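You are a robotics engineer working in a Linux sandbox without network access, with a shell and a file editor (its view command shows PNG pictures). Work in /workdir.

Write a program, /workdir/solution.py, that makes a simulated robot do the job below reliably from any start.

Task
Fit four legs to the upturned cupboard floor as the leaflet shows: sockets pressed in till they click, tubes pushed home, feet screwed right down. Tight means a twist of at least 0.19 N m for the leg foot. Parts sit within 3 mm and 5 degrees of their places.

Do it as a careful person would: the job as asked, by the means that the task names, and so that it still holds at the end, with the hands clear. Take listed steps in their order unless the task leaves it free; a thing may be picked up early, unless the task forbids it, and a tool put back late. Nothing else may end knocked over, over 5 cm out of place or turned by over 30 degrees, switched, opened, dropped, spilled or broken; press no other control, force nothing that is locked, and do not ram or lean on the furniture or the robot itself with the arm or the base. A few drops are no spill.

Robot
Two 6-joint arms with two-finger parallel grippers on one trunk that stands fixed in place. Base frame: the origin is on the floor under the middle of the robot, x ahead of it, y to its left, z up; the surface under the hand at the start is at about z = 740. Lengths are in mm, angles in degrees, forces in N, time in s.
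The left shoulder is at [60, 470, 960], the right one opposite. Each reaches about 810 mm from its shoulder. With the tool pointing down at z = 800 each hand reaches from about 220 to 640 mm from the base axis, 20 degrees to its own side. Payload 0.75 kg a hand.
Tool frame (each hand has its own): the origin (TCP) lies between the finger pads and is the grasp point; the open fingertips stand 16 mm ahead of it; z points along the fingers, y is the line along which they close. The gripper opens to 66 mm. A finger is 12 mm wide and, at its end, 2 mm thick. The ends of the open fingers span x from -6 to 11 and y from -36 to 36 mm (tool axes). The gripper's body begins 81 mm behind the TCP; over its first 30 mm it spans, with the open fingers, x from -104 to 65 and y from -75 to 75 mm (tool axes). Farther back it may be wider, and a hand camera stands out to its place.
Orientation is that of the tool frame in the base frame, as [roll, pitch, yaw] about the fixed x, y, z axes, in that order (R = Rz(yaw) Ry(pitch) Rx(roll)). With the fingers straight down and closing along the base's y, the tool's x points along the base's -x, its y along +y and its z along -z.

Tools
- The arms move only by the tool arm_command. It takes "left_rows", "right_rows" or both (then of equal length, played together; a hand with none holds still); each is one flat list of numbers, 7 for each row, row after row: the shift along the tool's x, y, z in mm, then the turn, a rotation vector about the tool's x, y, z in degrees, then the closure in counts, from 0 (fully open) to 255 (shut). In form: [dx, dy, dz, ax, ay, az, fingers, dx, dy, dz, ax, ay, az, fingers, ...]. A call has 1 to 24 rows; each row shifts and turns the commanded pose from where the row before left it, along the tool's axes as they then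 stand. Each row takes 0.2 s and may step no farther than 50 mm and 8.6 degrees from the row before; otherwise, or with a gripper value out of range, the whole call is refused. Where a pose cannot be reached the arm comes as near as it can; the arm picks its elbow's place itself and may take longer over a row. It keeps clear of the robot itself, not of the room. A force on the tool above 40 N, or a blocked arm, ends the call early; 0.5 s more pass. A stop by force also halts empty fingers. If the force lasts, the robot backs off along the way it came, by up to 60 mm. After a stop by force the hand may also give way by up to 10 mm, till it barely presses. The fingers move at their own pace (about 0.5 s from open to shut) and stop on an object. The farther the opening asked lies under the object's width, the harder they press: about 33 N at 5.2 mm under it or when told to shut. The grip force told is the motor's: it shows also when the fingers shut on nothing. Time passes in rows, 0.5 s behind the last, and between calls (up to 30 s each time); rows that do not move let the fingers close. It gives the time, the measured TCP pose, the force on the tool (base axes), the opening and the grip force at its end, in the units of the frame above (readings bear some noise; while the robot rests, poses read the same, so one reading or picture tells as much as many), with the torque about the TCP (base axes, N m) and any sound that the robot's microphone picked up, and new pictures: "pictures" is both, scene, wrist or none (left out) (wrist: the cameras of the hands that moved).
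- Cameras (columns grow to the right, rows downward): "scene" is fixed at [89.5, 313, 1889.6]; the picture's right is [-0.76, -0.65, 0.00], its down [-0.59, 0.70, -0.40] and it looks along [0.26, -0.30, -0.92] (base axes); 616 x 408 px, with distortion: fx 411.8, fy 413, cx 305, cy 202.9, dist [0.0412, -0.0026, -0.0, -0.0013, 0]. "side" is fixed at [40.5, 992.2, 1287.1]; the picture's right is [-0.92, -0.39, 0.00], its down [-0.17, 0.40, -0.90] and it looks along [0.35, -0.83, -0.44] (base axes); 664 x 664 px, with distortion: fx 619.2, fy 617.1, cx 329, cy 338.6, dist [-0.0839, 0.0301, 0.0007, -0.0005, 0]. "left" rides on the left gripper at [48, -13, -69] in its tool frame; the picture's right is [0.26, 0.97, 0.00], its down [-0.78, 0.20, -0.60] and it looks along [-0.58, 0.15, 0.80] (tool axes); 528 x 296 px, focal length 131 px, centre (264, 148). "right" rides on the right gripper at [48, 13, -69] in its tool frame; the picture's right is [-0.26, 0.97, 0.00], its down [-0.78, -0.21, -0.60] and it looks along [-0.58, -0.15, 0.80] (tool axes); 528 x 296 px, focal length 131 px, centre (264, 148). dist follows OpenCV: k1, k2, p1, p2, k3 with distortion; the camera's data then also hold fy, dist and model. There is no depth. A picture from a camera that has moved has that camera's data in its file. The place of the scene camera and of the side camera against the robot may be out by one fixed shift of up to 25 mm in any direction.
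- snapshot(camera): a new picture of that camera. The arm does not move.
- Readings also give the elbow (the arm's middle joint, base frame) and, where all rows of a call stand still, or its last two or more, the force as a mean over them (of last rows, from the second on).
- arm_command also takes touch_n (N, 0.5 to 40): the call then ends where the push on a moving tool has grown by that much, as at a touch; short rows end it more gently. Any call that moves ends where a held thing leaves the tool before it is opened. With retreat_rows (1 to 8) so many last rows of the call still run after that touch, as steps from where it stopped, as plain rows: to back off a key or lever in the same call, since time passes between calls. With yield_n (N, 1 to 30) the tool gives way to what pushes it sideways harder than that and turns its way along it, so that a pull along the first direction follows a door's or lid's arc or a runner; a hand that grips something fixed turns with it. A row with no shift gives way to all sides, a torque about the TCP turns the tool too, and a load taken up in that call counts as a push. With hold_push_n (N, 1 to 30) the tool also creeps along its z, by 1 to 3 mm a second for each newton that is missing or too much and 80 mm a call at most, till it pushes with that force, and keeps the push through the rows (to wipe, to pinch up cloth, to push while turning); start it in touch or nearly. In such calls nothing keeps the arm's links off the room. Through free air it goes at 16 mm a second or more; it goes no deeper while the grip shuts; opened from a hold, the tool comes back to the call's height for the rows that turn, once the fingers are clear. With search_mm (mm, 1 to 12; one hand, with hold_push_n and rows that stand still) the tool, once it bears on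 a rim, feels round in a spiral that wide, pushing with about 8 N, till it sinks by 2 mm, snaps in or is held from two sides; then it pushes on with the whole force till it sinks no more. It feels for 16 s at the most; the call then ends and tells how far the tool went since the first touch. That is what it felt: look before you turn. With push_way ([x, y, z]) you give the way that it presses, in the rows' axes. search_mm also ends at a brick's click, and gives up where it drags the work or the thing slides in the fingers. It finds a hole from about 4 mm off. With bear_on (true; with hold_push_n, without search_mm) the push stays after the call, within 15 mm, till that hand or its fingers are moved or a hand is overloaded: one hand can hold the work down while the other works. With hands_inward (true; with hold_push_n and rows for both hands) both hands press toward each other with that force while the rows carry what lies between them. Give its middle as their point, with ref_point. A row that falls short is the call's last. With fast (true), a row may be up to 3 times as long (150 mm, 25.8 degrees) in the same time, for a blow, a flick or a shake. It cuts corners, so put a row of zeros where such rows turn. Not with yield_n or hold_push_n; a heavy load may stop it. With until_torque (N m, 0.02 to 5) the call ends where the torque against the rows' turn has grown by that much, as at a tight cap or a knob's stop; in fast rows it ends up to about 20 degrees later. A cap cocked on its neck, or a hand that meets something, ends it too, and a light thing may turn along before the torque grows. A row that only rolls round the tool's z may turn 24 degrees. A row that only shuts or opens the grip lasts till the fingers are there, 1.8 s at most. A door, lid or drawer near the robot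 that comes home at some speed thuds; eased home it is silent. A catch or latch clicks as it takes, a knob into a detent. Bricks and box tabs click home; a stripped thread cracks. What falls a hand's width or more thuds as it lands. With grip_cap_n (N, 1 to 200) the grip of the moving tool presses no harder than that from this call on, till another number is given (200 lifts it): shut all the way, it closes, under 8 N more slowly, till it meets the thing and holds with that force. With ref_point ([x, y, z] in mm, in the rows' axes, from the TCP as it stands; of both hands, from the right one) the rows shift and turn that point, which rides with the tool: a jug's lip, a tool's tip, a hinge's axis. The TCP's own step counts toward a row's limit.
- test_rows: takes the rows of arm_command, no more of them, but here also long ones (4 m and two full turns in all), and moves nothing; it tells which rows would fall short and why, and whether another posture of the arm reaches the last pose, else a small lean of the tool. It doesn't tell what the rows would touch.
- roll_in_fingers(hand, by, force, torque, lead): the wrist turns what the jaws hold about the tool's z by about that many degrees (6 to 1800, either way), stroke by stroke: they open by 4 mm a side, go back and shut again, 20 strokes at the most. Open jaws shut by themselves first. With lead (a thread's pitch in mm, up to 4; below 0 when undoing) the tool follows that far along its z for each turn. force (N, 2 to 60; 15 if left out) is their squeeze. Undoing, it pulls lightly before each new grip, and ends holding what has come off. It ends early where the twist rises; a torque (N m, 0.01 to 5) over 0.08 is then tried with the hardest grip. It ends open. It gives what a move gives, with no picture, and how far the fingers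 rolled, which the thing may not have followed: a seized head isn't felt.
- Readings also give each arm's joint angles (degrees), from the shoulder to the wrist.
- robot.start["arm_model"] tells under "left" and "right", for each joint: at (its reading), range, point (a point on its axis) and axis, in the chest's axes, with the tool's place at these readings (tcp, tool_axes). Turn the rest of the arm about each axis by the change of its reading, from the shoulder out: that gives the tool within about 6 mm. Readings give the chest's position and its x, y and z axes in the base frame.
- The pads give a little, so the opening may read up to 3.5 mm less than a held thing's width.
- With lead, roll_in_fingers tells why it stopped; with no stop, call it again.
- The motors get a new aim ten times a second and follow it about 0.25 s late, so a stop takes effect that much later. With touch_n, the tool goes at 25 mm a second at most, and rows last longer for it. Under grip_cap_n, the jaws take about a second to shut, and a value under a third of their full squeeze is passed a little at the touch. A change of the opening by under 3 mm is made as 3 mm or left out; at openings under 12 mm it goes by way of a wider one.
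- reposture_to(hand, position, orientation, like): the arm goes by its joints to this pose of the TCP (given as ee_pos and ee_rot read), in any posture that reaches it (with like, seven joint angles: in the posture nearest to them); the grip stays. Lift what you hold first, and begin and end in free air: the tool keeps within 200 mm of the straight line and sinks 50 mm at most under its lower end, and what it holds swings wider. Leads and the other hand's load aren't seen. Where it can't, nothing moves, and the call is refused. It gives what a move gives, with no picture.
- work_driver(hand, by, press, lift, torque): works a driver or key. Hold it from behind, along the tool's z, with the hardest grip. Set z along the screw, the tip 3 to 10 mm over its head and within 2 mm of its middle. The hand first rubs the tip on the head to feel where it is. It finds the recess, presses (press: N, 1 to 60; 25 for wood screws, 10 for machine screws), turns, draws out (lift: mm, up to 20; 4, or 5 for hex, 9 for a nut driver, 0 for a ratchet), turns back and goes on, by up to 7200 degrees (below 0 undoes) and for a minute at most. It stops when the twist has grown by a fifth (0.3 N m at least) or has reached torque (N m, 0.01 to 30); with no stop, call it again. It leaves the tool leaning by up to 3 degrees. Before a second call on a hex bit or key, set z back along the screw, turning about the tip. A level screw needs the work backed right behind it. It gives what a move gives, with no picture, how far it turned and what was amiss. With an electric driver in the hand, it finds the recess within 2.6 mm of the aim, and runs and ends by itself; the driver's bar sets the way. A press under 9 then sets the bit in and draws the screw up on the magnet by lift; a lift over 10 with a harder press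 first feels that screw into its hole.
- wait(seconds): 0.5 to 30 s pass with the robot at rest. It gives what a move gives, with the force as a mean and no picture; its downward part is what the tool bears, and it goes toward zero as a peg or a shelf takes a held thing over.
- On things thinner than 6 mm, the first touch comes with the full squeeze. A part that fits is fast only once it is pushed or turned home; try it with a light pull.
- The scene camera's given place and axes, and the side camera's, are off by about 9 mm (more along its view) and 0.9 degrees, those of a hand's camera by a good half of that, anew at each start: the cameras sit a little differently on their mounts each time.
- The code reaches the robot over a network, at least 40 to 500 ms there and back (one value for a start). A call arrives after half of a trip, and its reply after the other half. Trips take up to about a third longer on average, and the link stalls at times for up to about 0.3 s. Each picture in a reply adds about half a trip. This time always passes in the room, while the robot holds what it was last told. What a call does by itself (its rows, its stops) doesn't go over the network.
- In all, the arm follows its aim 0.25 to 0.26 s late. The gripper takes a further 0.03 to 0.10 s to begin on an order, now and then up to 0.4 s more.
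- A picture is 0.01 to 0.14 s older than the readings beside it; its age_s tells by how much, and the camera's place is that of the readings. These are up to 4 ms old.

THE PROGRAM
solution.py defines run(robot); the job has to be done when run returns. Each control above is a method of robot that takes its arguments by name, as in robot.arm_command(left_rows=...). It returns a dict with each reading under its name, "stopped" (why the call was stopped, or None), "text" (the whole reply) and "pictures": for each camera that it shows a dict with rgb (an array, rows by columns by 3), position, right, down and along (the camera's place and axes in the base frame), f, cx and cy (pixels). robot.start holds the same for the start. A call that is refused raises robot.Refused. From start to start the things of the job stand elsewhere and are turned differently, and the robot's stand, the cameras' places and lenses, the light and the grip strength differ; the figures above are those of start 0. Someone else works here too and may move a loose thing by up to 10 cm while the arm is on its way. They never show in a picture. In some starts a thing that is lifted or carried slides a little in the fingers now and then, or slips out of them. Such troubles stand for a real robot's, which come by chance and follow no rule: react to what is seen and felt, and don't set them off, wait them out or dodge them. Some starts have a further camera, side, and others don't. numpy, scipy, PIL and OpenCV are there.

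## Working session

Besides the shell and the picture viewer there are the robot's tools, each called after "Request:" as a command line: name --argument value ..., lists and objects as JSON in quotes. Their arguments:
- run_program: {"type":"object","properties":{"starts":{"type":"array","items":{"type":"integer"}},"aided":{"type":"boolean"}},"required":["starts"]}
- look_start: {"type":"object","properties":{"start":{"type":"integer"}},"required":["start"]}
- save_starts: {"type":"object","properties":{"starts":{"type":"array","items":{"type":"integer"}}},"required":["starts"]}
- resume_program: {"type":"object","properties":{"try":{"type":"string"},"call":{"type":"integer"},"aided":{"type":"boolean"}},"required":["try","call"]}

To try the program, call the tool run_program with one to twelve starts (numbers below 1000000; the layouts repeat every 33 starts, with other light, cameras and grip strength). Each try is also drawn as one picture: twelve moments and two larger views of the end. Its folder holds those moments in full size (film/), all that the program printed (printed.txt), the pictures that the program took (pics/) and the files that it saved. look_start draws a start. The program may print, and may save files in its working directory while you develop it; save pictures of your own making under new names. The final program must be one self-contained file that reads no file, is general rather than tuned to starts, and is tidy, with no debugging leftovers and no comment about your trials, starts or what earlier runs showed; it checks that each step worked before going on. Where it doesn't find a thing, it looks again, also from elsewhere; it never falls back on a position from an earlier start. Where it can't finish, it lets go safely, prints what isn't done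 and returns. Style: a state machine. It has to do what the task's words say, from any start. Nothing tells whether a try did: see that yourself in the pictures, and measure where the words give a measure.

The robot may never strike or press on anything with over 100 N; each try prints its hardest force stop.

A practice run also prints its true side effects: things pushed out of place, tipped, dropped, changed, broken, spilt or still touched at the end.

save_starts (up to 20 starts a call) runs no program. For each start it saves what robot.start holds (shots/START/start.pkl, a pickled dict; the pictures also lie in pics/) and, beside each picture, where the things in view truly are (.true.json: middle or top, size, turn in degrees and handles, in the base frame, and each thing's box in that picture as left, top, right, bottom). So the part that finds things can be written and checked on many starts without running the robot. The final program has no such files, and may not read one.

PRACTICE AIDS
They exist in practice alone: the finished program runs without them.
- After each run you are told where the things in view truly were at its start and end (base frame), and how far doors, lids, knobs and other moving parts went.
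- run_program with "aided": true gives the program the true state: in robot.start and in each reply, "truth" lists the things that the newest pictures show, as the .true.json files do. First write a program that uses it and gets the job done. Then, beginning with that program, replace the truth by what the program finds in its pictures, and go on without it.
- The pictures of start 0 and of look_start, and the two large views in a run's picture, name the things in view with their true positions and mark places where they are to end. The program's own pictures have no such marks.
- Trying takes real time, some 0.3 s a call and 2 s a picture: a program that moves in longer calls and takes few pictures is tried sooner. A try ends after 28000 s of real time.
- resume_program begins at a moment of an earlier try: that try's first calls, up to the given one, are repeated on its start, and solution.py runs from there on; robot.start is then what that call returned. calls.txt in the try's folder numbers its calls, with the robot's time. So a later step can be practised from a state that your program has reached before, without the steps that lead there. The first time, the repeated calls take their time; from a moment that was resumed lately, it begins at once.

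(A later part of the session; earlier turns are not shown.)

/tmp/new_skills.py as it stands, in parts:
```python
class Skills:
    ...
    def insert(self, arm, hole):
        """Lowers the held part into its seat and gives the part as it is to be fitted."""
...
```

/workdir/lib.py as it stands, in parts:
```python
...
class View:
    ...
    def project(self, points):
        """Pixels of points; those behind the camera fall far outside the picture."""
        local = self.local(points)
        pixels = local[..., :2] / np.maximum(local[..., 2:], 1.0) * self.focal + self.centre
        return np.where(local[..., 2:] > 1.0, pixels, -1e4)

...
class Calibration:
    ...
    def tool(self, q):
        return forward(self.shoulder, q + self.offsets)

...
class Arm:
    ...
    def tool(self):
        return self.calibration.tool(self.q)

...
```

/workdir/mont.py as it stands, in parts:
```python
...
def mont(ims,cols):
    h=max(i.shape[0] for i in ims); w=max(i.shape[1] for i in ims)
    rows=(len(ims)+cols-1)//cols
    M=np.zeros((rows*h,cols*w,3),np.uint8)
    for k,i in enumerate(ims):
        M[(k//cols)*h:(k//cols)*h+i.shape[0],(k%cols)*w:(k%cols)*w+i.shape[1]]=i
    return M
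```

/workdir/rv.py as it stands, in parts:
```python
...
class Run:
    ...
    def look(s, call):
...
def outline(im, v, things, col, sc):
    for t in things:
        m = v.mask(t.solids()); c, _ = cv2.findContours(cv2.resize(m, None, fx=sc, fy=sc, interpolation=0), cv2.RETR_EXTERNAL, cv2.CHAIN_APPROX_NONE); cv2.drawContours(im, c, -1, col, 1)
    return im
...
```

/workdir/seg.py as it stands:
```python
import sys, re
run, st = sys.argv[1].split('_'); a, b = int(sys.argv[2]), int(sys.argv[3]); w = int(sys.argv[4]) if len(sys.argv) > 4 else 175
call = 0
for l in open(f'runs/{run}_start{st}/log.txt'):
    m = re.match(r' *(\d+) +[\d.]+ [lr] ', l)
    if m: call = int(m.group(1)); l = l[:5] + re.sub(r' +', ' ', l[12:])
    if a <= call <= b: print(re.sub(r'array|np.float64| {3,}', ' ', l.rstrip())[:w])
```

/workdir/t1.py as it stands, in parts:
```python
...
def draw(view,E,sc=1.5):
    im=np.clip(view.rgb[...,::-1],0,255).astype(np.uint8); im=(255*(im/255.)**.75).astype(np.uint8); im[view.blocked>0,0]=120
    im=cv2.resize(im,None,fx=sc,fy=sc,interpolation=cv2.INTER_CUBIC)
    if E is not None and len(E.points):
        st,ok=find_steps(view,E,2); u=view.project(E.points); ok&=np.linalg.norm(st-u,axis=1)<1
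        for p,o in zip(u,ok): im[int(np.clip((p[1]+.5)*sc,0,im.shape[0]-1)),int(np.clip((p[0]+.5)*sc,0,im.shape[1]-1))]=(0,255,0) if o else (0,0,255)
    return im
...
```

Request:
run_program --starts '[26,8,4,3,6,7,9,12,32,14,16,29]' --aided true

```text
start 26: the program ran to its end; ended at 2643 s after 1439 calls; force stops 8, the hardest at 44 N; side effects: none; picture: runs/041_start26/film.png
truly, at the start (base frame, mm): leg tube middle [346.0, -27.0, 800.0], turned -168.0 degrees; leg tube middle [475.0, -130.0, 800.0], turned -90.0 degrees; leg tube middle [518.0, -179.0, 800.0], turned 172.0 degrees; leg tube middle [659.0, -284.0, 800.0], turned -52.0 degrees; leg socket middle [359.0, 489.0, 761.0], turned 49.0 degrees; leg foot middle [634.0, 545.0, 760.0], turned 170.0 degrees; leg socket middle [471.0, 492.0, 761.0], turned -66.0 degrees; leg foot middle [446.0, 610.0, 760.0], turned 169.0 degrees; leg socket middle [563.0, 445.0, 763.0], turned -90.0 degrees; leg foot middle [408.0, -215.0, 760.0], turned -167.0 degrees; leg socket middle [721.0, 438.0, 760.0], turned 129.0 degrees; leg foot middle [497.0, -312.0, 760.0], turned -44.0 degrees; cupboard floor panel middle [510.0, 159.0, 758.0], turned -90.0 degrees
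truly, at the end (base frame, mm): leg tube middle [589.0, 326.0, 823.0], turned -8.0 degrees; leg tube middle [435.0, 27.0, 823.0], turned 40.0 degrees; leg tube middle [419.0, 317.0, 823.0], turned -128.0 degrees; leg tube middle [605.0, 36.0, 823.0], turned -147.0 degrees; leg socket middle [436.0, 27.0, 765.0], turned 22.0 degrees; leg foot middle [419.0, 317.0, 878.0], turned 146.0 degrees; leg socket middle [420.0, 317.0, 765.0], turned -121.0 degrees; leg foot middle [589.0, 326.0, 878.0], turned 83.0 degrees; leg socket middle [590.0, 326.0, 765.0], turned 137.0 degrees; leg foot middle [435.0, 27.0, 878.0], turned -62.0 degrees; leg socket middle [605.0, 37.0, 765.0], turned -19.0 degrees; leg foot middle [605.0, 36.0, 878.0], turned -118.0 degrees
t2540 #1382 SLIDE: the left arm does not get to its place
t2569 #1401 SLIDE: the left arm does not get to its place
end t2642 calls 1439 legs [3, 3, 3, 3]

start 8: the program ran to its end; ended at 2221 s after 1284 calls; force stops 8, the hardest at 44 N; side effects: none; picture: runs/041_start8/film.png
truly, at the start (base frame, mm): leg tube middle [287.0, -193.0, 800.0], turned 151.0 degrees; leg tube middle [348.0, -277.0, 800.0], turned 66.0 degrees; leg tube middle [520.0, -389.0, 800.0], turned -134.0 degrees; leg tube middle [627.0, -430.0, 800.0], turned 98.0 degrees; leg socket middle [329.0, 294.0, 761.0], turned 34.0 degrees; leg foot middle [344.0, 412.0, 760.0], turned -101.0 degrees; leg socket middle [425.0, 245.0, 763.0], turned -90.0 degrees; leg foot middle [636.0, 139.0, 760.0], turned -94.0 degrees; leg socket middle [513.0, 245.0, 763.0], turned -90.0 degrees; leg foot middle [361.0, -439.0, 760.0], turned 89.0 degrees; leg socket middle [722.0, 293.0, 760.0], turned -113.0 degrees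; leg foot middle [693.0, -320.0, 760.0], turned 101.0 degrees; cupboard floor panel middle [460.0, -41.0, 758.0], turned -90.0 degrees
truly, at the end (base frame, mm): leg tube middle [368.0, 113.0, 823.0], turned -152.0 degrees; leg tube middle [374.0, -177.0, 823.0], turned 144.0 degrees; leg tube middle [544.0, -173.0, 823.0], turned 66.0 degrees; leg tube middle [538.0, 117.0, 823.0], turned 126.0 degrees; leg socket middle [375.0, -177.0, 765.0], turned -74.0 degrees; leg foot middle [368.0, 113.0, 878.0], turned -72.0 degrees; leg socket middle [369.0, 113.0, 765.0], turned -120.0 degrees; leg foot middle [538.0, 117.0, 878.0], turned -177.0 degrees; leg socket middle [539.0, 117.0, 765.0], turned 165.0 degrees; leg foot middle [374.0, -177.0, 878.0], turned -175.0 degrees; leg socket middle [545.0, -173.0, 765.0], turned -83.0 degrees; leg foot middle [544.0, -173.0, 878.0], turned 15.0 degrees
end t2220 calls 1284 legs [3, 3, 3, 3]

start 4: the program ran to its end; ended at 2106 s after 1186 calls; force stops 8, the hardest at 44 N; side effects: none; picture: runs/041_start4/film.png
truly, at the start (base frame, mm): leg tube middle [291.0, -245.0, 800.0], turned -89.0 degrees; leg tube middle [425.0, -230.0, 800.0], turned -90.0 degrees; leg tube middle [513.0, -230.0, 800.0], turned -90.0 degrees; leg tube middle [628.0, -154.0, 800.0], turned 164.0 degrees; leg socket middle [437.0, 479.0, 760.0], turned 62.0 degrees; leg foot middle [432.0, 579.0, 760.0], turned -171.0 degrees; leg socket middle [425.0, 345.0, 763.0], turned -90.0 degrees; leg foot middle [332.0, 551.0, 760.0], turned 10.0 degrees; leg socket middle [504.0, 294.0, 761.0], turned 166.0 degrees; leg foot middle [434.0, -340.0, 760.0], turned 122.0 degrees; leg socket middle [672.0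, 471.0, 760.0], turned 64.0 degrees; leg foot middle [548.0, -380.0, 760.0], turned 1.0 degrees; cupboard floor panel middle [460.0, 59.0, 758.0], turned -90.0 degrees
truly, at the end (base frame, mm): leg tube middle [379.0, -77.0, 823.0], turned -29.0 degrees; leg tube middle [549.0, -77.0, 823.0], turned 63.0 degrees; leg tube middle [549.0, 213.0, 823.0], turned -96.0 degrees; leg tube middle [379.0, 212.0, 823.0], turned -95.0 degrees; leg socket middle [379.0, 212.0, 765.0], turned 16.0 degrees; leg foot middle [549.0, 213.0, 878.0], turned 104.0 degrees; leg socket middle [549.0, 213.0, 765.0], turned 150.0 degrees; leg foot middle [379.0, 212.0, 878.0], turned 31.0 degrees; leg socket middle [550.0, -77.0, 765.0], turned -94.0 degrees; leg foot middle [549.0, -77.0, 878.0], turned -59.0 degrees; leg socket middle [380.0, -78.0, 765.0], turned 5.0 degrees; leg foot middle [379.0, -77.0, 878.0], turned 99.0 degrees
end t2106 calls 1186 legs [3, 3, 3, 3]

start 3: the program ran to its end; ended at 2103 s after 1229 calls; force stops 8, the hardest at 43 N; side effects: none; picture: runs/041_start3/film.png
truly, at the start (base frame, mm): leg tube middle [331.0, -185.0, 800.0], turned -81.0 degrees; leg tube middle [431.0, -317.0, 800.0], turned 166.0 degrees; leg tube middle [506.0, -335.0, 800.0], turned 10.0 degrees; leg tube middle [731.0, -230.0, 800.0], turned -23.0 degrees; leg socket middle [296.0, 395.0, 761.0], turned -14.0 degrees; leg foot middle [399.0, 481.0, 760.0], turned -137.0 degrees; leg socket middle [425.0, 345.0, 763.0], turned -90.0 degrees; leg foot middle [638.0, 480.0, 760.0], turned -123.0 degrees; leg socket middle [513.0, 345.0, 763.0], turned -90.0 degrees; leg foot middle [330.0, -419.0, 760.0], turned -113.0 degrees; leg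 socket middle [654.0, 386.0, 761.0], turned 170.0 degrees; leg foot middle [645.0, -157.0, 760.0], turned 178.0 degrees; cupboard floor panel middle [460.0, 59.0, 758.0], turned -90.0 degrees
truly, at the end (base frame, mm): leg tube middle [529.0, 215.0, 823.0], turned 31.0 degrees; leg tube middle [541.0, -76.0, 823.0], turned -34.0 degrees; leg tube middle [371.0, -82.0, 823.0], turned 131.0 degrees; leg tube middle [359.0, 207.0, 823.0], turned 74.0 degrees; leg socket middle [371.0, -82.0, 765.0], turned 90.0 degrees; leg foot middle [529.0, 215.0, 878.0], turned 140.0 degrees; leg socket middle [359.0, 207.0, 765.0], turned -118.0 degrees; leg foot middle [359.0, 207.0, 878.0], turned -103.0 degrees; leg socket middle [529.0, 214.0, 765.0], turned 152.0 degrees; leg foot middle [371.0, -82.0, 878.0], turned 22.0 degrees; leg socket middle [541.0, -75.0, 765.0], turned -149.0 degrees; leg foot middle [541.0, -76.0, 878.0], turned 32.0 degrees
t642 #357 FIT: stopped in row 5 (right hand): the held thing left the tool; the commanded pose is now the
end t2103 calls 1229 legs [3, 3, 3, 3]

start 6: the program ran to its end; ended at 2415 s after 1196 calls; force stops 9, the hardest at 43 N; side effects: none; picture: runs/041_start6/film.png
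truly, at the start (base frame, mm): leg tube middle [337.0, -230.0, 800.0], turned -90.0 degrees; leg tube middle [425.0, -230.0, 800.0], turned -90.0 degrees; leg tube middle [513.0, -230.0, 800.0], turned -90.0 degrees; leg tube middle [597.0, -315.0, 800.0], turned -124.0 degrees; leg socket middle [337.0, 345.0, 763.0], turned -90.0 degrees; leg foot middle [373.0, 454.0, 760.0], turned -1.0 degrees; leg socket middle [425.0, 345.0, 763.0], turned -90.0 degrees; leg foot middle [421.0, 533.0, 760.0], turned 1.0 degrees; leg socket middle [565.0, 467.0, 760.0], turned -147.0 degrees; leg foot middle [324.0, -330.0, 760.0], turned 32.0 degrees; leg socket middle [663.0, 360.0, 761.0], turned 10.0 degrees; leg foot middle [421.0, -348.0, 760.0], turned -3.0 degrees; cupboard floor panel middle [460.0, 59.0, 758.0], turned -90.0 degrees
truly, at the end (base frame, mm): leg tube middle [373.0, -78.0, 823.0], turned 0.0 degrees; leg tube middle [535.0, 216.0, 823.0], turned 27.0 degrees; leg tube middle [543.0, -74.0, 823.0], turned 66.0 degrees; leg tube middle [365.0, 211.0, 823.0], turned -53.0 degrees; leg socket middle [543.0, -74.0, 765.0], turned -61.0 degrees; leg foot middle [535.0, 216.0, 878.0], turned -96.0 degrees; leg socket middle [366.0, 212.0, 765.0], turned -119.0 degrees; leg foot middle [365.0, 211.0, 878.0], turned -20.0 degrees; leg socket middle [536.0, 216.0, 765.0], turned 80.0 degrees; leg foot middle [373.0, -78.0, 878.0], turned 148.0 degrees; leg socket middle [373.0, -78.0, 765.0], turned 11.0 degrees; leg foot middle [543.0, -74.0, 878.0], turned 179.0 degrees
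end t2414 calls 1196 legs [3, 3, 3, 3]

start 7: the program ran to its end; ended at 2308 s after 1115 calls; force stops 8, the hardest at 43 N; side effects: none; picture: runs/041_start7/film.png
truly, at the start (base frame, mm): leg tube middle [378.0, -299.0, 800.0], turned 73.0 degrees; leg tube middle [425.0, -230.0, 800.0], turned -90.0 degrees; leg tube middle [587.0, -277.0, 800.0], turned -2.0 degrees; leg tube middle [655.0, -298.0, 800.0], turned -10.0 degrees; leg socket middle [287.0, 352.0, 761.0], turned -97.0 degrees; leg foot middle [362.0, 497.0, 760.0], turned 141.0 degrees; leg socket middle [425.0, 345.0, 763.0], turned -90.0 degrees; leg foot middle [529.0, 449.0, 760.0], turned 4.0 degrees; leg socket middle [513.0, 345.0, 763.0], turned -90.0 degrees; leg foot middle [413.0, -400.0, 760.0], turned 0.0 degrees; leg socket middle [613.0, 440.0, 760.0], turned 154.0 degrees; leg foot middle [515.0, -422.0, 760.0], turned -43.0 degrees; cupboard floor panel middle [460.0, 59.0, 758.0], turned -90.0 degrees; leaflet middle [757.0, -12.0, 873.0], turned -91.0 degrees
truly, at the end (base frame, mm): leg tube middle [381.0, -73.0, 823.0], turned 121.0 degrees; leg tube middle [551.0, -73.0, 823.0], turned 81.0 degrees; leg tube middle [549.0, 218.0, 823.0], turned -2.0 degrees; leg tube middle [379.0, 216.0, 823.0], turned 109.0 degrees; leg socket middle [551.0, -73.0, 765.0], turned -170.0 degrees; leg foot middle [379.0, 216.0, 878.0], turned -178.0 degrees; leg socket middle [380.0, 217.0, 765.0], turned -121.0 degrees; leg foot middle [549.0, 217.0, 878.0], turned -57.0 degrees; leg socket middle [550.0, 217.0, 765.0], turned 149.0 degrees; leg foot middle [551.0, -73.0, 878.0], turned -161.0 degrees; leg socket middle [381.0, -73.0, 765.0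], turned 98.0 degrees; leg foot middle [381.0, -73.0, 878.0], turned 33.0 degrees
end t2307 calls 1115 legs [3, 3, 3, 3]

start 9: the program ran to its end; ended at 2535 s after 1262 calls; force stops 9, the hardest at 47 N; side effects: none; picture: runs/041_start9/film.png
truly, at the start (base frame, mm): leg tube middle [343.0, -243.0, 800.0], turned 2.0 degrees; leg tube middle [475.0, -280.0, 800.0], turned -90.0 degrees; leg tube middle [574.0, -326.0, 800.0], turned 120.0 degrees; leg tube middle [758.0, -352.0, 800.0], turned 82.0 degrees; leg socket middle [388.0, 356.0, 760.0], turned -126.0 degrees; leg foot middle [391.0, 468.0, 760.0], turned -100.0 degrees; leg socket middle [511.0, 345.0, 761.0], turned -99.0 degrees; leg foot middle [549.0, 479.0, 760.0], turned 153.0 degrees; leg socket middle [607.0, 349.0, 760.0], turned 132.0 degrees; leg foot middle [398.0, -454.0, 760.0], turned 80.0 degrees; leg socket middle [721.0, 309.0, 760.0], turned 45.0 degrees; leg foot middle [618.0, -427.0, 760.0], turned 31.0 degrees; cupboard floor panel middle [510.0, 9.0, 758.0], turned -90.0 degrees
truly, at the end (base frame, mm): leg tube middle [419.0, -118.0, 823.0], turned 64.0 degrees; leg tube middle [589.0, -121.0, 823.0], turned 63.0 degrees; leg tube middle [422.0, 171.0, 823.0], turned -136.0 degrees; leg tube middle [592.0, 169.0, 823.0], turned 68.0 degrees; leg socket middle [423.0, 171.0, 765.0], turned -158.0 degrees; leg foot middle [422.0, 171.0, 878.0], turned -87.0 degrees; leg socket middle [419.0, -118.0, 765.0], turned 83.0 degrees; leg foot middle [592.0, 169.0, 878.0], turned 95.0 degrees; leg socket middle [593.0, 169.0, 765.0], turned 56.0 degrees; leg foot middle [419.0, -118.0, 878.0], turned -163.0 degrees; leg socket middle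 [589.0, -121.0, 765.0], turned 91.0 degrees; leg foot middle [589.0, -121.0, 878.0], turned -136.0 degrees
end t2534 calls 1262 legs [3, 3, 3, 3]

start 12: the program ran to its end; ended at 1216 s after 597 calls; force stops 0; side effects: leg socket1 on the floor; picture: runs/041_start12/film.png
truly, at the start (base frame, mm): leg tube middle [337.0, -280.0, 800.0], turned -90.0 degrees; leg tube middle [425.0, -280.0, 800.0], turned -90.0 degrees; leg tube middle [513.0, -280.0, 800.0], turned -90.0 degrees; leg tube middle [647.0, -183.0, 800.0], turned 169.0 degrees; leg socket middle [282.0, 294.0, 760.0], turned 89.0 degrees; leg foot middle [353.0, 391.0, 760.0], turned 127.0 degrees; leg socket middle [452.0, 351.0, 760.0], turned 72.0 degrees; leg foot middle [430.0, 499.0, 760.0], turned 173.0 degrees; leg socket middle [571.0, 341.0, 761.0], turned -33.0 degrees; leg foot middle [469.0, -397.0, 760.0], turned 96.0 degrees; leg socket middle [665.0, 293.0, 760.0], turned 58.0 degrees; leg foot middle [366.0, -437.0, 760.0], turned 39.0 degrees; cupboard floor panel middle [460.0, 9.0, 758.0], turned -90.0 degrees
truly, at the end (base frame, mm): leg tube middle [337.0, -280.0, 800.0], turned -90.0 degrees; leg tube middle [425.0, -280.0, 800.0], turned -90.0 degrees; leg tube middle [513.0, -280.0, 800.0], turned -90.0 degrees; leg tube middle [647.0, -183.0, 800.0], turned 169.0 degrees; leg socket middle [441.0, 347.0, 23.0], turned 46.0 degrees; leg foot middle [353.0, 391.0, 760.0], turned 127.0 degrees; leg socket middle [504.0, 166.0, 765.0], turned -2.0 degrees; leg foot middle [430.0, 499.0, 760.0], turned 173.0 degrees; leg socket middle [334.0, 171.0, 766.0], turned -4.0 degrees; leg foot middle [469.0, -397.0, 760.0], turned 96.0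 degrees; leg socket middle [324.0, -119.0, 766.0], turned 11.0 degrees; leg foot middle [366.0, -437.0, 760.0], turned 39.0 degrees
t331 #146 PICK: the fingers did not close on the socket as they should
t747 #353 CHOOSE: no loose socket is in sight
t831 #401 CHOOSE: no loose socket is in sight
t922 #448 CHOOSE: no loose socket is in sight
t1026 #502 CHOOSE: no loose socket is in sight
t1118 #549 CHOOSE: no loose socket is in sight
t1209 #596 CHOOSE: no loose socket is in sight
end t1209 calls 597 legs [1, 1, 1, 0]

start 32: the program ran to its end; ended at 2113 s after 1218 calls; force stops 11, the hardest at 44 N; side effects: none; picture: runs/041_start32/film.png
truly, at the start (base frame, mm): leg tube middle [285.0, -156.0, 800.0], turned -86.0 degrees; leg tube middle [425.0, -230.0, 800.0], turned -90.0 degrees; leg tube middle [569.0, -276.0, 800.0], turned -28.0 degrees; leg tube middle [637.0, -116.0, 800.0], turned 105.0 degrees; leg socket middle [326.0, 389.0, 761.0], turned -146.0 degrees; leg foot middle [358.0, 575.0, 760.0], turned -82.0 degrees; leg socket middle [418.0, 395.0, 761.0], turned 20.0 degrees; leg foot middle [517.0, 548.0, 760.0], turned -24.0 degrees; leg socket middle [511.0, 395.0, 761.0], turned -40.0 degrees; leg foot middle [330.0, -345.0, 760.0], turned 161.0 degrees; leg socket middle [667.0, 377.0, 760.0], turned -30.0 degrees; leg foot middle [514.0, -415.0, 760.0], turned 132.0 degrees; cupboard floor panel middle [460.0, 59.0, 758.0], turned -90.0 degrees
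truly, at the end (base frame, mm): leg tube middle [546.0, 217.0, 823.0], turned -164.0 degrees; leg tube middle [544.0, -73.0, 823.0], turned 43.0 degrees; leg tube middle [375.0, -72.0, 823.0], turned 68.0 degrees; leg tube middle [376.0, 218.0, 823.0], turned 59.0 degrees; leg socket middle [376.0, 218.0, 765.0], turned 105.0 degrees; leg foot middle [376.0, 218.0, 878.0], turned 139.0 degrees; leg socket middle [545.0, -73.0, 765.0], turned -59.0 degrees; leg foot middle [546.0, 217.0, 878.0], turned -132.0 degrees; leg socket middle [546.0, 217.0, 765.0], turned 149.0 degrees; leg foot middle [375.0, -72.0, 878.0], turned -95.0 degrees; leg socket middle [375.0, -72.0, 765.0], turned -76.0 degrees; leg foot middle [544.0, -73.0, 878.0], turned -67.0 degrees
end t2113 calls 1218 legs [3, 3, 3, 3]

start 14: the program ran to its end; ended at 2371 s after 1231 calls; force stops 11, the hardest at 43 N; side effects: none; picture: runs/041_start14/film.png
truly, at the start (base frame, mm): leg tube middle [337.0, -230.0, 800.0], turned -90.0 degrees; leg tube middle [425.0, -230.0, 800.0], turned -90.0 degrees; leg tube middle [565.0, -307.0, 800.0], turned -154.0 degrees; leg tube middle [692.0, -206.0, 800.0], turned -73.0 degrees; leg socket middle [310.0, 391.0, 761.0], turned 96.0 degrees; leg foot middle [319.0, 500.0, 760.0], turned 41.0 degrees; leg socket middle [425.0, 345.0, 763.0], turned -90.0 degrees; leg foot middle [563.0, 553.0, 760.0], turned 52.0 degrees; leg socket middle [513.0, 345.0, 763.0], turned -90.0 degrees; leg foot middle [424.0, -377.0, 760.0], turned 100.0 degrees; leg socket middle [637.0, 399.0, 760.0], turned 103.0 degrees; leg foot middle [329.0, -376.0, 760.0], turned 148.0 degrees; cupboard floor panel middle [460.0, 59.0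, 758.0], turned -90.0 degrees
truly, at the end (base frame, mm): leg tube middle [380.0, -79.0, 823.0], turned -146.0 degrees; leg tube middle [549.0, -78.0, 823.0], turned 59.0 degrees; leg tube middle [548.0, 212.0, 823.0], turned -173.0 degrees; leg tube middle [378.0, 211.0, 823.0], turned -2.0 degrees; leg socket middle [550.0, -78.0, 765.0], turned -46.0 degrees; leg foot middle [378.0, 211.0, 878.0], turned 36.0 degrees; leg socket middle [378.0, 211.0, 765.0], turned -123.0 degrees; leg foot middle [548.0, 212.0, 878.0], turned -44.0 degrees; leg socket middle [548.0, 212.0, 765.0], turned 148.0 degrees; leg foot middle [549.0, -78.0, 878.0], turned -83.0 degrees; leg socket middle [380.0, -79.0, 765.0], turned 29.0 degrees; leg foot middle [380.0, -79.0, 878.0], turned 120.0 degrees
end t2370 calls 1231 legs [3, 3, 3, 3]

start 16: the program ran to its end; ended at 2271 s after 1292 calls; force stops 8, the hardest at 43 N; side effects: none; picture: runs/041_start16/film.png
truly, at the start (base frame, mm): leg tube middle [353.0, -326.0, 800.0], turned -141.0 degrees; leg tube middle [425.0, -280.0, 800.0], turned -90.0 degrees; leg tube middle [452.0, -362.0, 800.0], turned -91.0 degrees; leg tube middle [510.0, -379.0, 800.0], turned 19.0 degrees; leg socket middle [287.0, 279.0, 761.0], turned 50.0 degrees; leg foot middle [394.0, 523.0, 760.0], turned -20.0 degrees; leg socket middle [425.0, 295.0, 763.0], turned -90.0 degrees; leg foot middle [411.0, 393.0, 760.0], turned 18.0 degrees; leg socket middle [513.0, 295.0, 763.0], turned -90.0 degrees; leg foot middle [428.0, -475.0, 760.0], turned -59.0 degrees; leg socket middle [632.0, 360.0, 760.0], turned -119.0 degrees; leg foot middle [705.0, -300.0, 760.0], turned 3.0 degrees; cupboard floor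 panel middle [460.0, 9.0, 758.0], turned -90.0 degrees
truly, at the end (base frame, mm): leg tube middle [372.0, -118.0, 823.0], turned -63.0 degrees; leg tube middle [542.0, -122.0, 823.0], turned 91.0 degrees; leg tube middle [377.0, 171.0, 823.0], turned -49.0 degrees; leg tube middle [548.0, 169.0, 823.0], turned 70.0 degrees; leg socket middle [373.0, -119.0, 765.0], turned -133.0 degrees; leg foot middle [548.0, 169.0, 878.0], turned -30.0 degrees; leg socket middle [543.0, -122.0, 765.0], turned 42.0 degrees; leg foot middle [377.0, 171.0, 878.0], turned 18.0 degrees; leg socket middle [548.0, 168.0, 765.0], turned 170.0 degrees; leg foot middle [542.0, -122.0, 878.0], turned 164.0 degrees; leg socket middle [378.0, 171.0, 765.0], turned -163.0 degrees; leg foot middle [372.0, -118.0, 878.0], turned 79.0 degrees
t414 #221 PICK: the fingers did not close on the socket as they should
end t2271 calls 1292 legs [3, 3, 3, 3]

start 29: the program ran to its end; ended at 2078 s after 1200 calls; force stops 8, the hardest at 43 N; side effects: none; picture: runs/041_start29/film.png
truly, at the start (base frame, mm): leg tube middle [291.0, -211.0, 800.0], turned 16.0 degrees; leg tube middle [425.0, -330.0, 800.0], turned -90.0 degrees; leg tube middle [513.0, -330.0, 800.0], turned -90.0 degrees; leg tube middle [658.0, -292.0, 800.0], turned 32.0 degrees; leg socket middle [331.0, 291.0, 761.0], turned 98.0 degrees; leg foot middle [407.0, 397.0, 760.0], turned 69.0 degrees; leg socket middle [425.0, 245.0, 763.0], turned -90.0 degrees; leg foot middle [591.0, 293.0, 760.0], turned -1.0 degrees; leg socket middle [513.0, 341.0, 760.0], turned -11.0 degrees; leg foot middle [704.0, -381.0, 760.0], turned -24.0 degrees; leg socket middle [688.0, 313.0, 760.0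], turned -31.0 degrees; leg foot middle [407.0, -534.0, 760.0], turned -1.0 degrees; cupboard floor panel middle [460.0, -41.0, 758.0], turned -90.0 degrees
truly, at the end (base frame, mm): leg tube middle [370.0, 119.0, 823.0], turned 70.0 degrees; leg tube middle [363.0, -171.0, 823.0], turned -14.0 degrees; leg tube middle [533.0, -175.0, 823.0], turned 78.0 degrees; leg tube middle [540.0, 115.0, 823.0], turned 62.0 degrees; leg socket middle [364.0, -171.0, 765.0], turned -11.0 degrees; leg foot middle [540.0, 115.0, 878.0], turned 23.0 degrees; leg socket middle [541.0, 115.0, 765.0], turned 161.0 degrees; leg foot middle [370.0, 119.0, 878.0], turned 69.0 degrees; leg socket middle [371.0, 119.0, 765.0], turned -59.0 degrees; leg foot middle [363.0, -171.0, 878.0], turned 49.0 degrees; leg socket middle [534.0, -175.0, 765.0], turned 11.0 degrees; leg foot middle [533.0, -175.0, 878.0], turned 176.0 degrees
end t2078 calls 1200 legs [3, 3, 3, 3]
```

```bash
cd /workdir; python3 seg.py 041_12 128 147 150; grep -m2 "find_parts" runs/041_start12/log.txt | cut -c1-420; echo; python3 seg.py 041_16 205 222 150
```

```text
 128 r relax<slide_panel P 555.0 -32.7 766.1 z 26.1 21.0 q6 30 F 11.5 10.7 -4.0 M -0.08 e [-0.0 -1.8 0.1 -0.1 0.2 -0.4] g 4.3
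 129 r advance<slide_panel P 561.0 -36.9 796.2 z 25.4 20.3 q6 28 F 0.9 0.5 -4.8 M -0.06 e [-0.2 -2.4 -0.8 -0.0 -0.3 -0.3] g 4.1
 130 r travel<go P 361.9 -30.8 972.9 z 8.0 11.7 q6 -2 F 7.3 10.2 0.5 M -0.06 e [ 0.3 -2.6 1.1 -0.0 -0.4 -0.3] g 4.1
 131 r rest<open P 360.5 -32.2 972.4 z 7.5 11.3 q6 -2 F -1.5 -2.1 -0.8 M 0.00 e [ 0.4 -2.6 1.1 -0.2 -1.0 -0.2] g 65.9
 132 r look<look_at P 360.6 -32.1 972.4 z 7.5 11.3 q6 -2 F -1.4 -2.0 -0.5 M -0.01 e [ 0.4 -2.6 1.2 -0.2 -1.0 -0.2] g 65.9
 TRUE pane(413,12,758.0 t0 y-92)
 see_panel 0.5s ( ([413.3,  17.5, 757.7]),  ([ 0.7, -0.3, -0.9]))
=== CHOOSE call 132 t 304
=== PICK call 132 t 304 left sock(287.8,290.1,760.4 t0.0) pitch 0 open 60 -> hole 0
 133 r travel<park P 70.2 -215.6 1063.5 z -0.1 0.9 q6 -0 F 1.0 6.0 2.3 M -0.03 e [ 0.1 -0.3 -0.4 -0.1 -0.1 -0.1] g 65.9
 134 r anchor<park P 70.2 -215.7 1063.4 z -0.1 0.9 q6 -0 F 0.4 2.2 1.0 M 0.01 e [ 0.1 -0.3 -0.4 -0.1 -0.1 -0.1] g 65.9
 135 l anchor<take_over P 67.2 213.2 1060.9 z -0.6 -1.3 q6 0 F -0.4 0.0 0.1 M 0.01 e [ 0.1 -0.5 -0.4 -0.2 -0.2 0.1] g 65.9
 136 l rest<open P 67.2 213.2 1060.9 z -0.6 -1.3 q6 0 F 0.1 -1.7 0.9 M -0.02 e [ 0.1 -0.5 -0.4 -0.2 -0.2 0.1] g 59.9
 137 l travel<go P 289.7 287.3 839.1 z 0.8 -0.7 q6 -27 F 1.5 -1.0 3.3 M -0.04 e [ 0.2 -0.1 -0.2 0.1 0.1 -0.4] g 59.9
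 138 l look<approach P 289.6 287.5 838.9 z 0.8 -0.7 q6 -27 F 0.7 -1.0 2.7 M -0.08 e [ 0.2 -0.1 -0.2 0.1 0.2 -0.5] g 59.9
 TRUE sock(282,294,760.0 t34 y89) pane(413,12,758.0 t0 y-92)
 find_parts 0.4s sock(289.9,289.8,759.3 t2.3)
 139 l hook<settle P 288.1 291.3 801.8 z -0.6 0.6 q6 -28 F -1.5 -0.1 1.8 M 0.07 e [ 0.4 -0.5 0.1 0.1 -0.1 0.3] g 59.9
 140 l look<pick P 288.0 291.5 801.5 z -0.6 0.7 q6 -28 F -1.4 0.4 1.2 M 0.09 e [ 0.4 -0.5 0.1 -0.1 -0.1 0.4] g 59.9
 TRUE sock(282,294,760.0 t34 y89) pane(413,12,758.0 t0 y-92)
 align_part sock(289.9,289.9,757.3 t4.2) 53 0.78
 141 l trim<settle P 289.2 290.2 801.5 z -0.4 0.1 q6 -28 F 0.8 -2.0 1.6 M 0.01 e [ 0.2 -0.5 0.1 -0.3 -0.1 0.2] g 59.9
 142 l advance<advance_to P 289.0 290.3 794.4 z -0.2 -0.0 q6 -28 F 1.3 -1.2 2.3 M -0.03 e [ 0.3 -0.1 -0.1 -0.3 -0.0 0.3] g 59.9
 143 l advance<advance_to P 289.2 290.2 788.1 z -0.2 0.0 q6 -28 F -0.4 -1.8 3.2 M 0.02 e [ 0.3 -0.2 -0.0 -0.3 -0.0 0.4] g 59.9
 144 l advance<advance_to P 289.2 290.4 781.7 z -0.2 -0.1 q6 -28 F 0.1 -1.0 2.9 M 0.04 e [ 0.2 -0.3 -0.1 -0.2 0.2 0.2] g 59.9
 145 l advance<advance_to P 289.0 290.5 776.0 z -0.3 0.0 q6 -28 F 1.3 -1.9 3.4 M 0.06 e [ 0.2 -0.3 -0.1 -0.3 0.0 0.4] g 59.9
 146 l shut<grip P 288.9 291.4 775.6 z -0.4 0.2 q6 -28 F 0.5 -0.7 3.1 M -0.02 e [ 0.1 -0.4 -0.1 -0.4 0.0 0.2] g 48.3
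!!! TROUBLE the fingers did not close on the socket as they should
=== RECOVER call 146 t 331
 147 l relax<get_clear P 288.9 291.4 775.6 z -0.3 0.1 q6 -28 F 2.2 -1.2 0.5 M -0.07 e [-0.0 -1.0 -0.5 -0.2 0.2 0.0] g 48.3
       find_parts 4.0s foot(367.0,-442.6,761.0 t0.3) foot(357.0,385.1,760.8 t0.1) foot(471.1,-402.6,761.0 t0.4) foot(433.5,491.7,760.8 t0.8) sock(455.0,344.9,760.8 t0.4) sock(665.7,286.1,760.7 t0.3) sock(573.5,334.9,760.6 t1.0) sock(288.1,290.7,760.2 t0.2) tube(649.5,-186.9,800.2 t1.2) tube(338.6,-282.6,800.4 t1.0) tube(426.8,-283.4,800.4 t0.6) tube(514.8,-283.5,800.3 t0.8)
       find_parts 11.7s foot(436.1,495.9,756.5 t0.8) foot(358.2,388.0,756.2 t0.6) foot(366.2,-439.3,762.1 t1.4) foot(470.4,-398.6,761.2 t1.0) sock(456.6,347.2,758.4 t0.9) sock(669.6,288.6,759.2 t1.6) sock(576.2,337.6,758.0 t7.3) sock(287.8,290.1,760.4 t0.5) tube(337.7,-282.9,799.3 t1.1) tube(649.3,-185.4,801.1 t0.3) tube(426.5,-283.4,798.8 t1.0) tube(512.8,-282.7,800.3 t0.2)

 205 l press<press_socket P 336.8 166.2 787.0 z -1.1 1.7 q6 6 F 1.2 -2.1 22.1 M 0.07 e [ 0.2 1.4 0.8 0.1 0.1 -0.0] g 38.0
 206 l press<press_socket P 336.4 166.3 783.7 z -1.2 1.9 q6 6 F 0.5 -0.5 21.7 M -0.03 e [0.2 1.5 1.1 0.1 0.2 0.1] g 38.0 snap
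 207 l relax<let_go P 336.2 165.9 783.5 z -1.3 2.0 q6 6 F -0.8 0.0 -4.0 M 0.05 e [ 0.2 -1.1 -0.4 -0.3 0.1 0.3] g 38.0
 208 l rest<open P 336.0 165.5 783.5 z -1.4 1.8 q6 6 F 2.0 -2.7 -1.7 M 0.05 e [ 0.1 -1.1 -0.4 0.0 0.2 0.1] g 59.0
 209 l advance<let_go P 336.6 164.3 828.5 z -1.5 1.9 q6 6 F 0.4 0.6 -5.1 M -0.08 e [ 0.2 -1.6 -0.9 -0.0 0.2 0.1] g 59.0
=== CHOOSE call 209 t 396
=== PICK call 209 t 396 left sock(291.6,274.3,759.2 t25.6) pitch -30 open 60 -> sock(380.0,-60.0,778.5 t0.0)
 210 l anchor<take_over P 336.9 164.0 829.0 z -1.4 1.8 q6 6 F -1.4 1.4 -4.1 M -0.01 e [ 0.1 -1.6 -0.8 0.0 0.2 0.1] g 59.0
 211 l rest<open P 337.1 164.1 829.1 z -1.4 1.8 q6 6 F -1.3 0.5 -4.4 M 0.00 e [ 0.1 -1.6 -0.8 0.0 0.2 0.0] g 59.0
 212 l travel<go P 278.6 269.3 827.9 z 9.6 11.1 q6 0 F 5.0 -4.2 -3.1 M 0.01 e [-0.4 -1.3 -0.0 0.1 0.3 0.1] g 59.0
 213 l look<approach P 278.3 269.5 828.1 z 9.6 11.1 q6 0 F 4.7 -4.6 -2.5 M -0.03 e [-0.4 -1.3 -0.1 0.1 0.3 0.1] g 59.0
 TRUE sock(287,279,761.0 t29 y50) pane(415,12,758.0 t0 y-92)
 find_parts 0.3s sock(293.7,276.0,758.9 t24.4)
 214 l hook<settle P 283.3 274.5 808.2 z 8.0 10.2 q6 5 F 0.4 -2.2 2.6 M -0.02 e [ 0.3 -0.4 0.2 0.0 -0.2 -0.2] g 59.0
 215 l look<pick P 283.2 274.6 808.1 z 8.0 10.2 q6 5 F 0.6 -2.1 2.2 M 0.00 e [ 0.3 -0.4 0.2 0.0 -0.2 -0.2] g 59.0
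 TRUE sock(287,279,761.0 t29 y50) pane(415,12,758.0 t0 y-92)
 align_part sock(293.3,275.4,759.5 t24.3) 41 0.80
 216 l hook<settle P 283.7 276.8 803.3 z 7.7 10.4 q6 5 F -1.8 1.2 2.2 M -0.05 e [ 0.4 -0.4 -0.1 -0.0 0.1 -0.0] g 59.0
 217 l advance<advance_to P 284.6 277.2 797.6 z 7.6 10.3 q6 4 F 0.8 -0.7 2.7 M -0.01 e [ 0.4 -0.3 0.1 0.1 -0.2 -0.2] g 59.0
 218 l advance<advance_to P 285.5 278.7 790.5 z 7.6 10.4 q6 4 F 1.0 -1.7 3.1 M 0.01 e [ 0.4 -0.4 0.1 0.1 -0.1 -0.1] g 59.0
 219 l advance<advance_to P 287.1 280.2 783.7 z 7.7 10.3 q6 3 F 0.1 -1.4 3.8 M 0.03 e [ 0.3 -0.4 0.1 0.0 -0.1 -0.0] g 59.0
 220 l advance<advance_to P 288.1 281.2 777.0 z 7.7 10.4 q6 2 F 0.2 -1.2 3.3 M 0.03 e [ 0.4 -0.4 0.2 -0.0 -0.2 0.0] g 59.0
 221 l shut<grip P 287.4 282.3 776.1 z 7.7 10.2 q6 2 F 1.2 -2.4 2.4 M 0.10 e [ 0.2 -0.3 -0.2 -0.1 0.2 0.1] g 31.8
!!! TROUBLE the fingers did not close on the socket as they should
=== RECOVER call 221 t 414
 222 l relax<get_clear P 287.1 283.1 776.0 z 7.5 10.5 q6 2 F 1.9 -1.0 -3.1 M -0.02 e [-0.0 -1.1 -0.5 -0.0 -0.0 0.1] g 31.8
```

```bash
cd /workdir && python3 thr.py 041 | cut -c1-200 | tail -14
```

```text
   l 890.5/0 [13] 886.5/52 [15] 883.5/103 [12] 879.5/155 [12] 878.5/25 F F T ==> 878.5/12 t0 765.5
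   r 890.5/0 [14] 886.5/49 [15] 883.5/101 [15] 879.5/149 [17] 878.5/22 F F T ==> 878.5/13 t0 765.5
   l 890.0/0 [9] 886.5/49 [12] 883.5/97 [10] 879.5/150 [14] 878.5/24 F F T ==> 878.5/10 t0 765.5
   r 890.0/0 [12] 886.5/50 [14] 883.5/102 [13] 879.5/151 [13] 878.5/23 F F T ==> 878.5/11 t0 765.5
runs/041_start8/log.txt
   r 889.5/0 [11] 886.5/55 [13] 883.5/106 [10] 879.5/156 [15] 878.5/25 F F T ==> 878.5/13 t0 765.5
   l 890.0/0 [13] 886.5/48 [12] 883.5/96 [11] 879.5/144 [15] 878.5/23 F F T ==> 878.5/12 t0 765.5
   r 890.0/0 [14] 886.5/54 [16] 883.5/105 [14] 879.5/155 [15] 878.5/23 F F T ==> 878.5/11 t0 765.5
   l 889.5/0 [12] 886.5/56 [15] 883.5/108 [16] 879.5/160 [18] 878.5/23 F F T ==> 878.5/10 t0 765.5
runs/041_start9/log.txt
   r 889.5/0 [16] 886.5/52 [16] 883.5/103 [14] 879.5/154 [16] 878.5/21 F F T ==> 878.5/9 t0 765.5
   l 890.0/0 [16] 886.5/53 [15] 883.5/106 [14] 879.5/156 [15] 878.5/22 F F T ==> 878.5/13 t0 765.5
   l 889.5/0 [13] 886.5/53 [11] 883.5/105 [11] 879.5/157 [14] 878.5/22 F F T ==> 878.5/12 t0 765.5
   r 890.0/0 [14] 886.5/53 [12] 883.5/103 [13] 879.5/155 [14] 878.5/21 F F T ==> 878.5/12 t0 765.5
```

```bash
cd /workdir && python3 thr.py 041 | grep -o "==> [0-9.]*/[0-9]*" | sort | uniq -c; python3 seg.py 041_12 147 160 150; python3 rv.py 041_12 138 140 && cp v/a.png v/b.png; python3 - <<'EOF'
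import sys; sys.path.insert(0,'/workdir')
from rv import *
ims=[]
for name,calls in (('041_start12',(138,140)),('041_start16',(213,215))):
    R=Run(name)
    for c in calls:
        job,arm,v=R.look(c); w=job.world
        p=min(w.loose,key=lambda p:np.linalg.norm(p.centre-arm.tool[:3,3]))
        u=v.project(p.centre).astype(int); sc=6
        im=draw(v,None,sc); im2=outline(im.copy(),v,[p],(0,255,255),sc)
        crop=lambda im:cv2.copyMakeBorder(im,400,400,400,400,0)[u[1]*sc+400-200:u[1]*sc+400+200,u[0]*sc+400-200:u[0]*sc+400+200]
        ims+=[crop(im),crop(im2)]
cv2.imwrite('/workdir/v/a.png',mont(ims,4))
EOF
```

```text
      4 ==> 878.5/10
     12 ==> 878.5/11
      9 ==> 878.5/12
     13 ==> 878.5/13
      2 ==> 878.5/14
      4 ==> 878.5/9
 147 l relax<get_clear P 288.9 291.4 775.6 z -0.3 0.1 q6 -28 F 2.2 -1.2 0.5 M -0.07 e [-0.0 -1.0 -0.5 -0.2 0.2 0.0] g 48.3
 148 l rest<get_clear P 288.9 291.3 775.6 z -0.3 0.1 q6 -28 F 2.5 -0.6 -0.8 M -0.09 e [-0.0 -1.0 -0.5 -0.2 0.2 0.0] g 48.3
 149 l rest<open P 289.3 290.9 775.6 z -0.2 0.0 q6 -28 F 1.4 -0.3 -1.4 M -0.01 e [-0.0 -1.0 -0.4 -0.2 0.4 -0.1] g 64.3 thud
 150 l travel<get_clear P 286.8 292.9 814.5 z -0.6 0.3 q6 -28 F 0.0 0.6 -6.0 M -0.03 e [-0.0 -1.7 -0.9 0.0 0.9 -0.0] g 64.3 thud
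 151 l anchor<get_clear P 286.7 293.1 817.9 z -0.6 0.3 q6 -28 F -0.8 0.3 -5.4 M -0.03 e [-0.0 -1.1 -0.8 0.0 0.2 -0.0] g 64.3
 152 l travel<go P 346.0 70.4 978.3 z 8.5 -11.8 q6 -5 F -5.1 6.8 -2.3 M 0.10 e [-0.0 -0.2 -1.6 -0.0 0.4 0.5] g 64.3
 153 l rest<open P 346.0 70.2 978.4 z 8.5 -11.8 q6 -5 F -5.1 7.4 -2.1 M 0.14 e [ 0.0 -0.3 -1.6 -0.1 0.3 0.6] g 64.3
 154 l look<look_at P 346.0 70.1 978.5 z 8.5 -11.8 q6 -5 F -5.2 6.9 -1.5 M 0.12 e [ 0.0 -0.3 -1.5 -0.1 0.3 0.5] g 64.3
 TRUE pane(413,12,758.0 t0 y-92)
 see_panel 0.5s ( ([415.5,  18.1, 758.0]),  ([ 0.2, -0.1, -1.9]))
 155 l travel<go P 257.4 254.2 958.3 z 9.0 11.6 q6 -28 F 4.5 -5.0 0.8 M -0.10 e [-0.1 -0.6 -0.8 0.2 0.3 -0.1] g 64.3
 156 l look<look_at P 257.3 254.4 958.2 z 9.0 11.6 q6 -28 F 4.5 -4.9 0.1 M -0.11 e [-0.1 -0.6 -0.9 0.2 0.3 -0.1] g 64.3
 TRUE pane(413,12,758.0 t0 y-92)
 157 l travel<go P 317.7 333.2 959.1 z -8.9 -11.3 q6 20 F 4.5 -2.9 -1.3 M 0.09 e [-0.1 -0.4 -0.8 -0.5 0.1 -0.0] g 64.3
 158 l look<look_at P 317.6 333.1 959.2 z -9.0 -11.4 q6 20 F 4.3 -2.1 -0.6 M 0.09 e [-0.2 -0.4 -0.8 -0.4 0.1 -0.1] g 64.3
 TRUE pane(413,12,758.0 t0 y-92)
 see_panel 0.2s ( ([407.1,  17.3, 763.5]),  ([-0.1, -0.6, -1.8]))
 find_parts 1.3s foot(357.9,387.0,757.2 t0.4) sock(455.6,345.8,758.4 t1.0)
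=== SURVEY call 158 t 350
 159 l anchor<take_over P 318.2 332.9 959.3 z -8.8 -11.5 q6 20 F -0.7 0.6 -0.4 M -0.07 e [-0.2 -0.4 -0.8 -0.3 0.3 -0.1] g 64.3
 160 l travel<go P 356.5 451.2 974.1 z -0.7 0.1 q6 -4 F -0.3 -0.4 -3.5 M -0.10 e [ 0.6 -0.9 -0.6 -0.1 -0.4 -0.2] g 64.3
```

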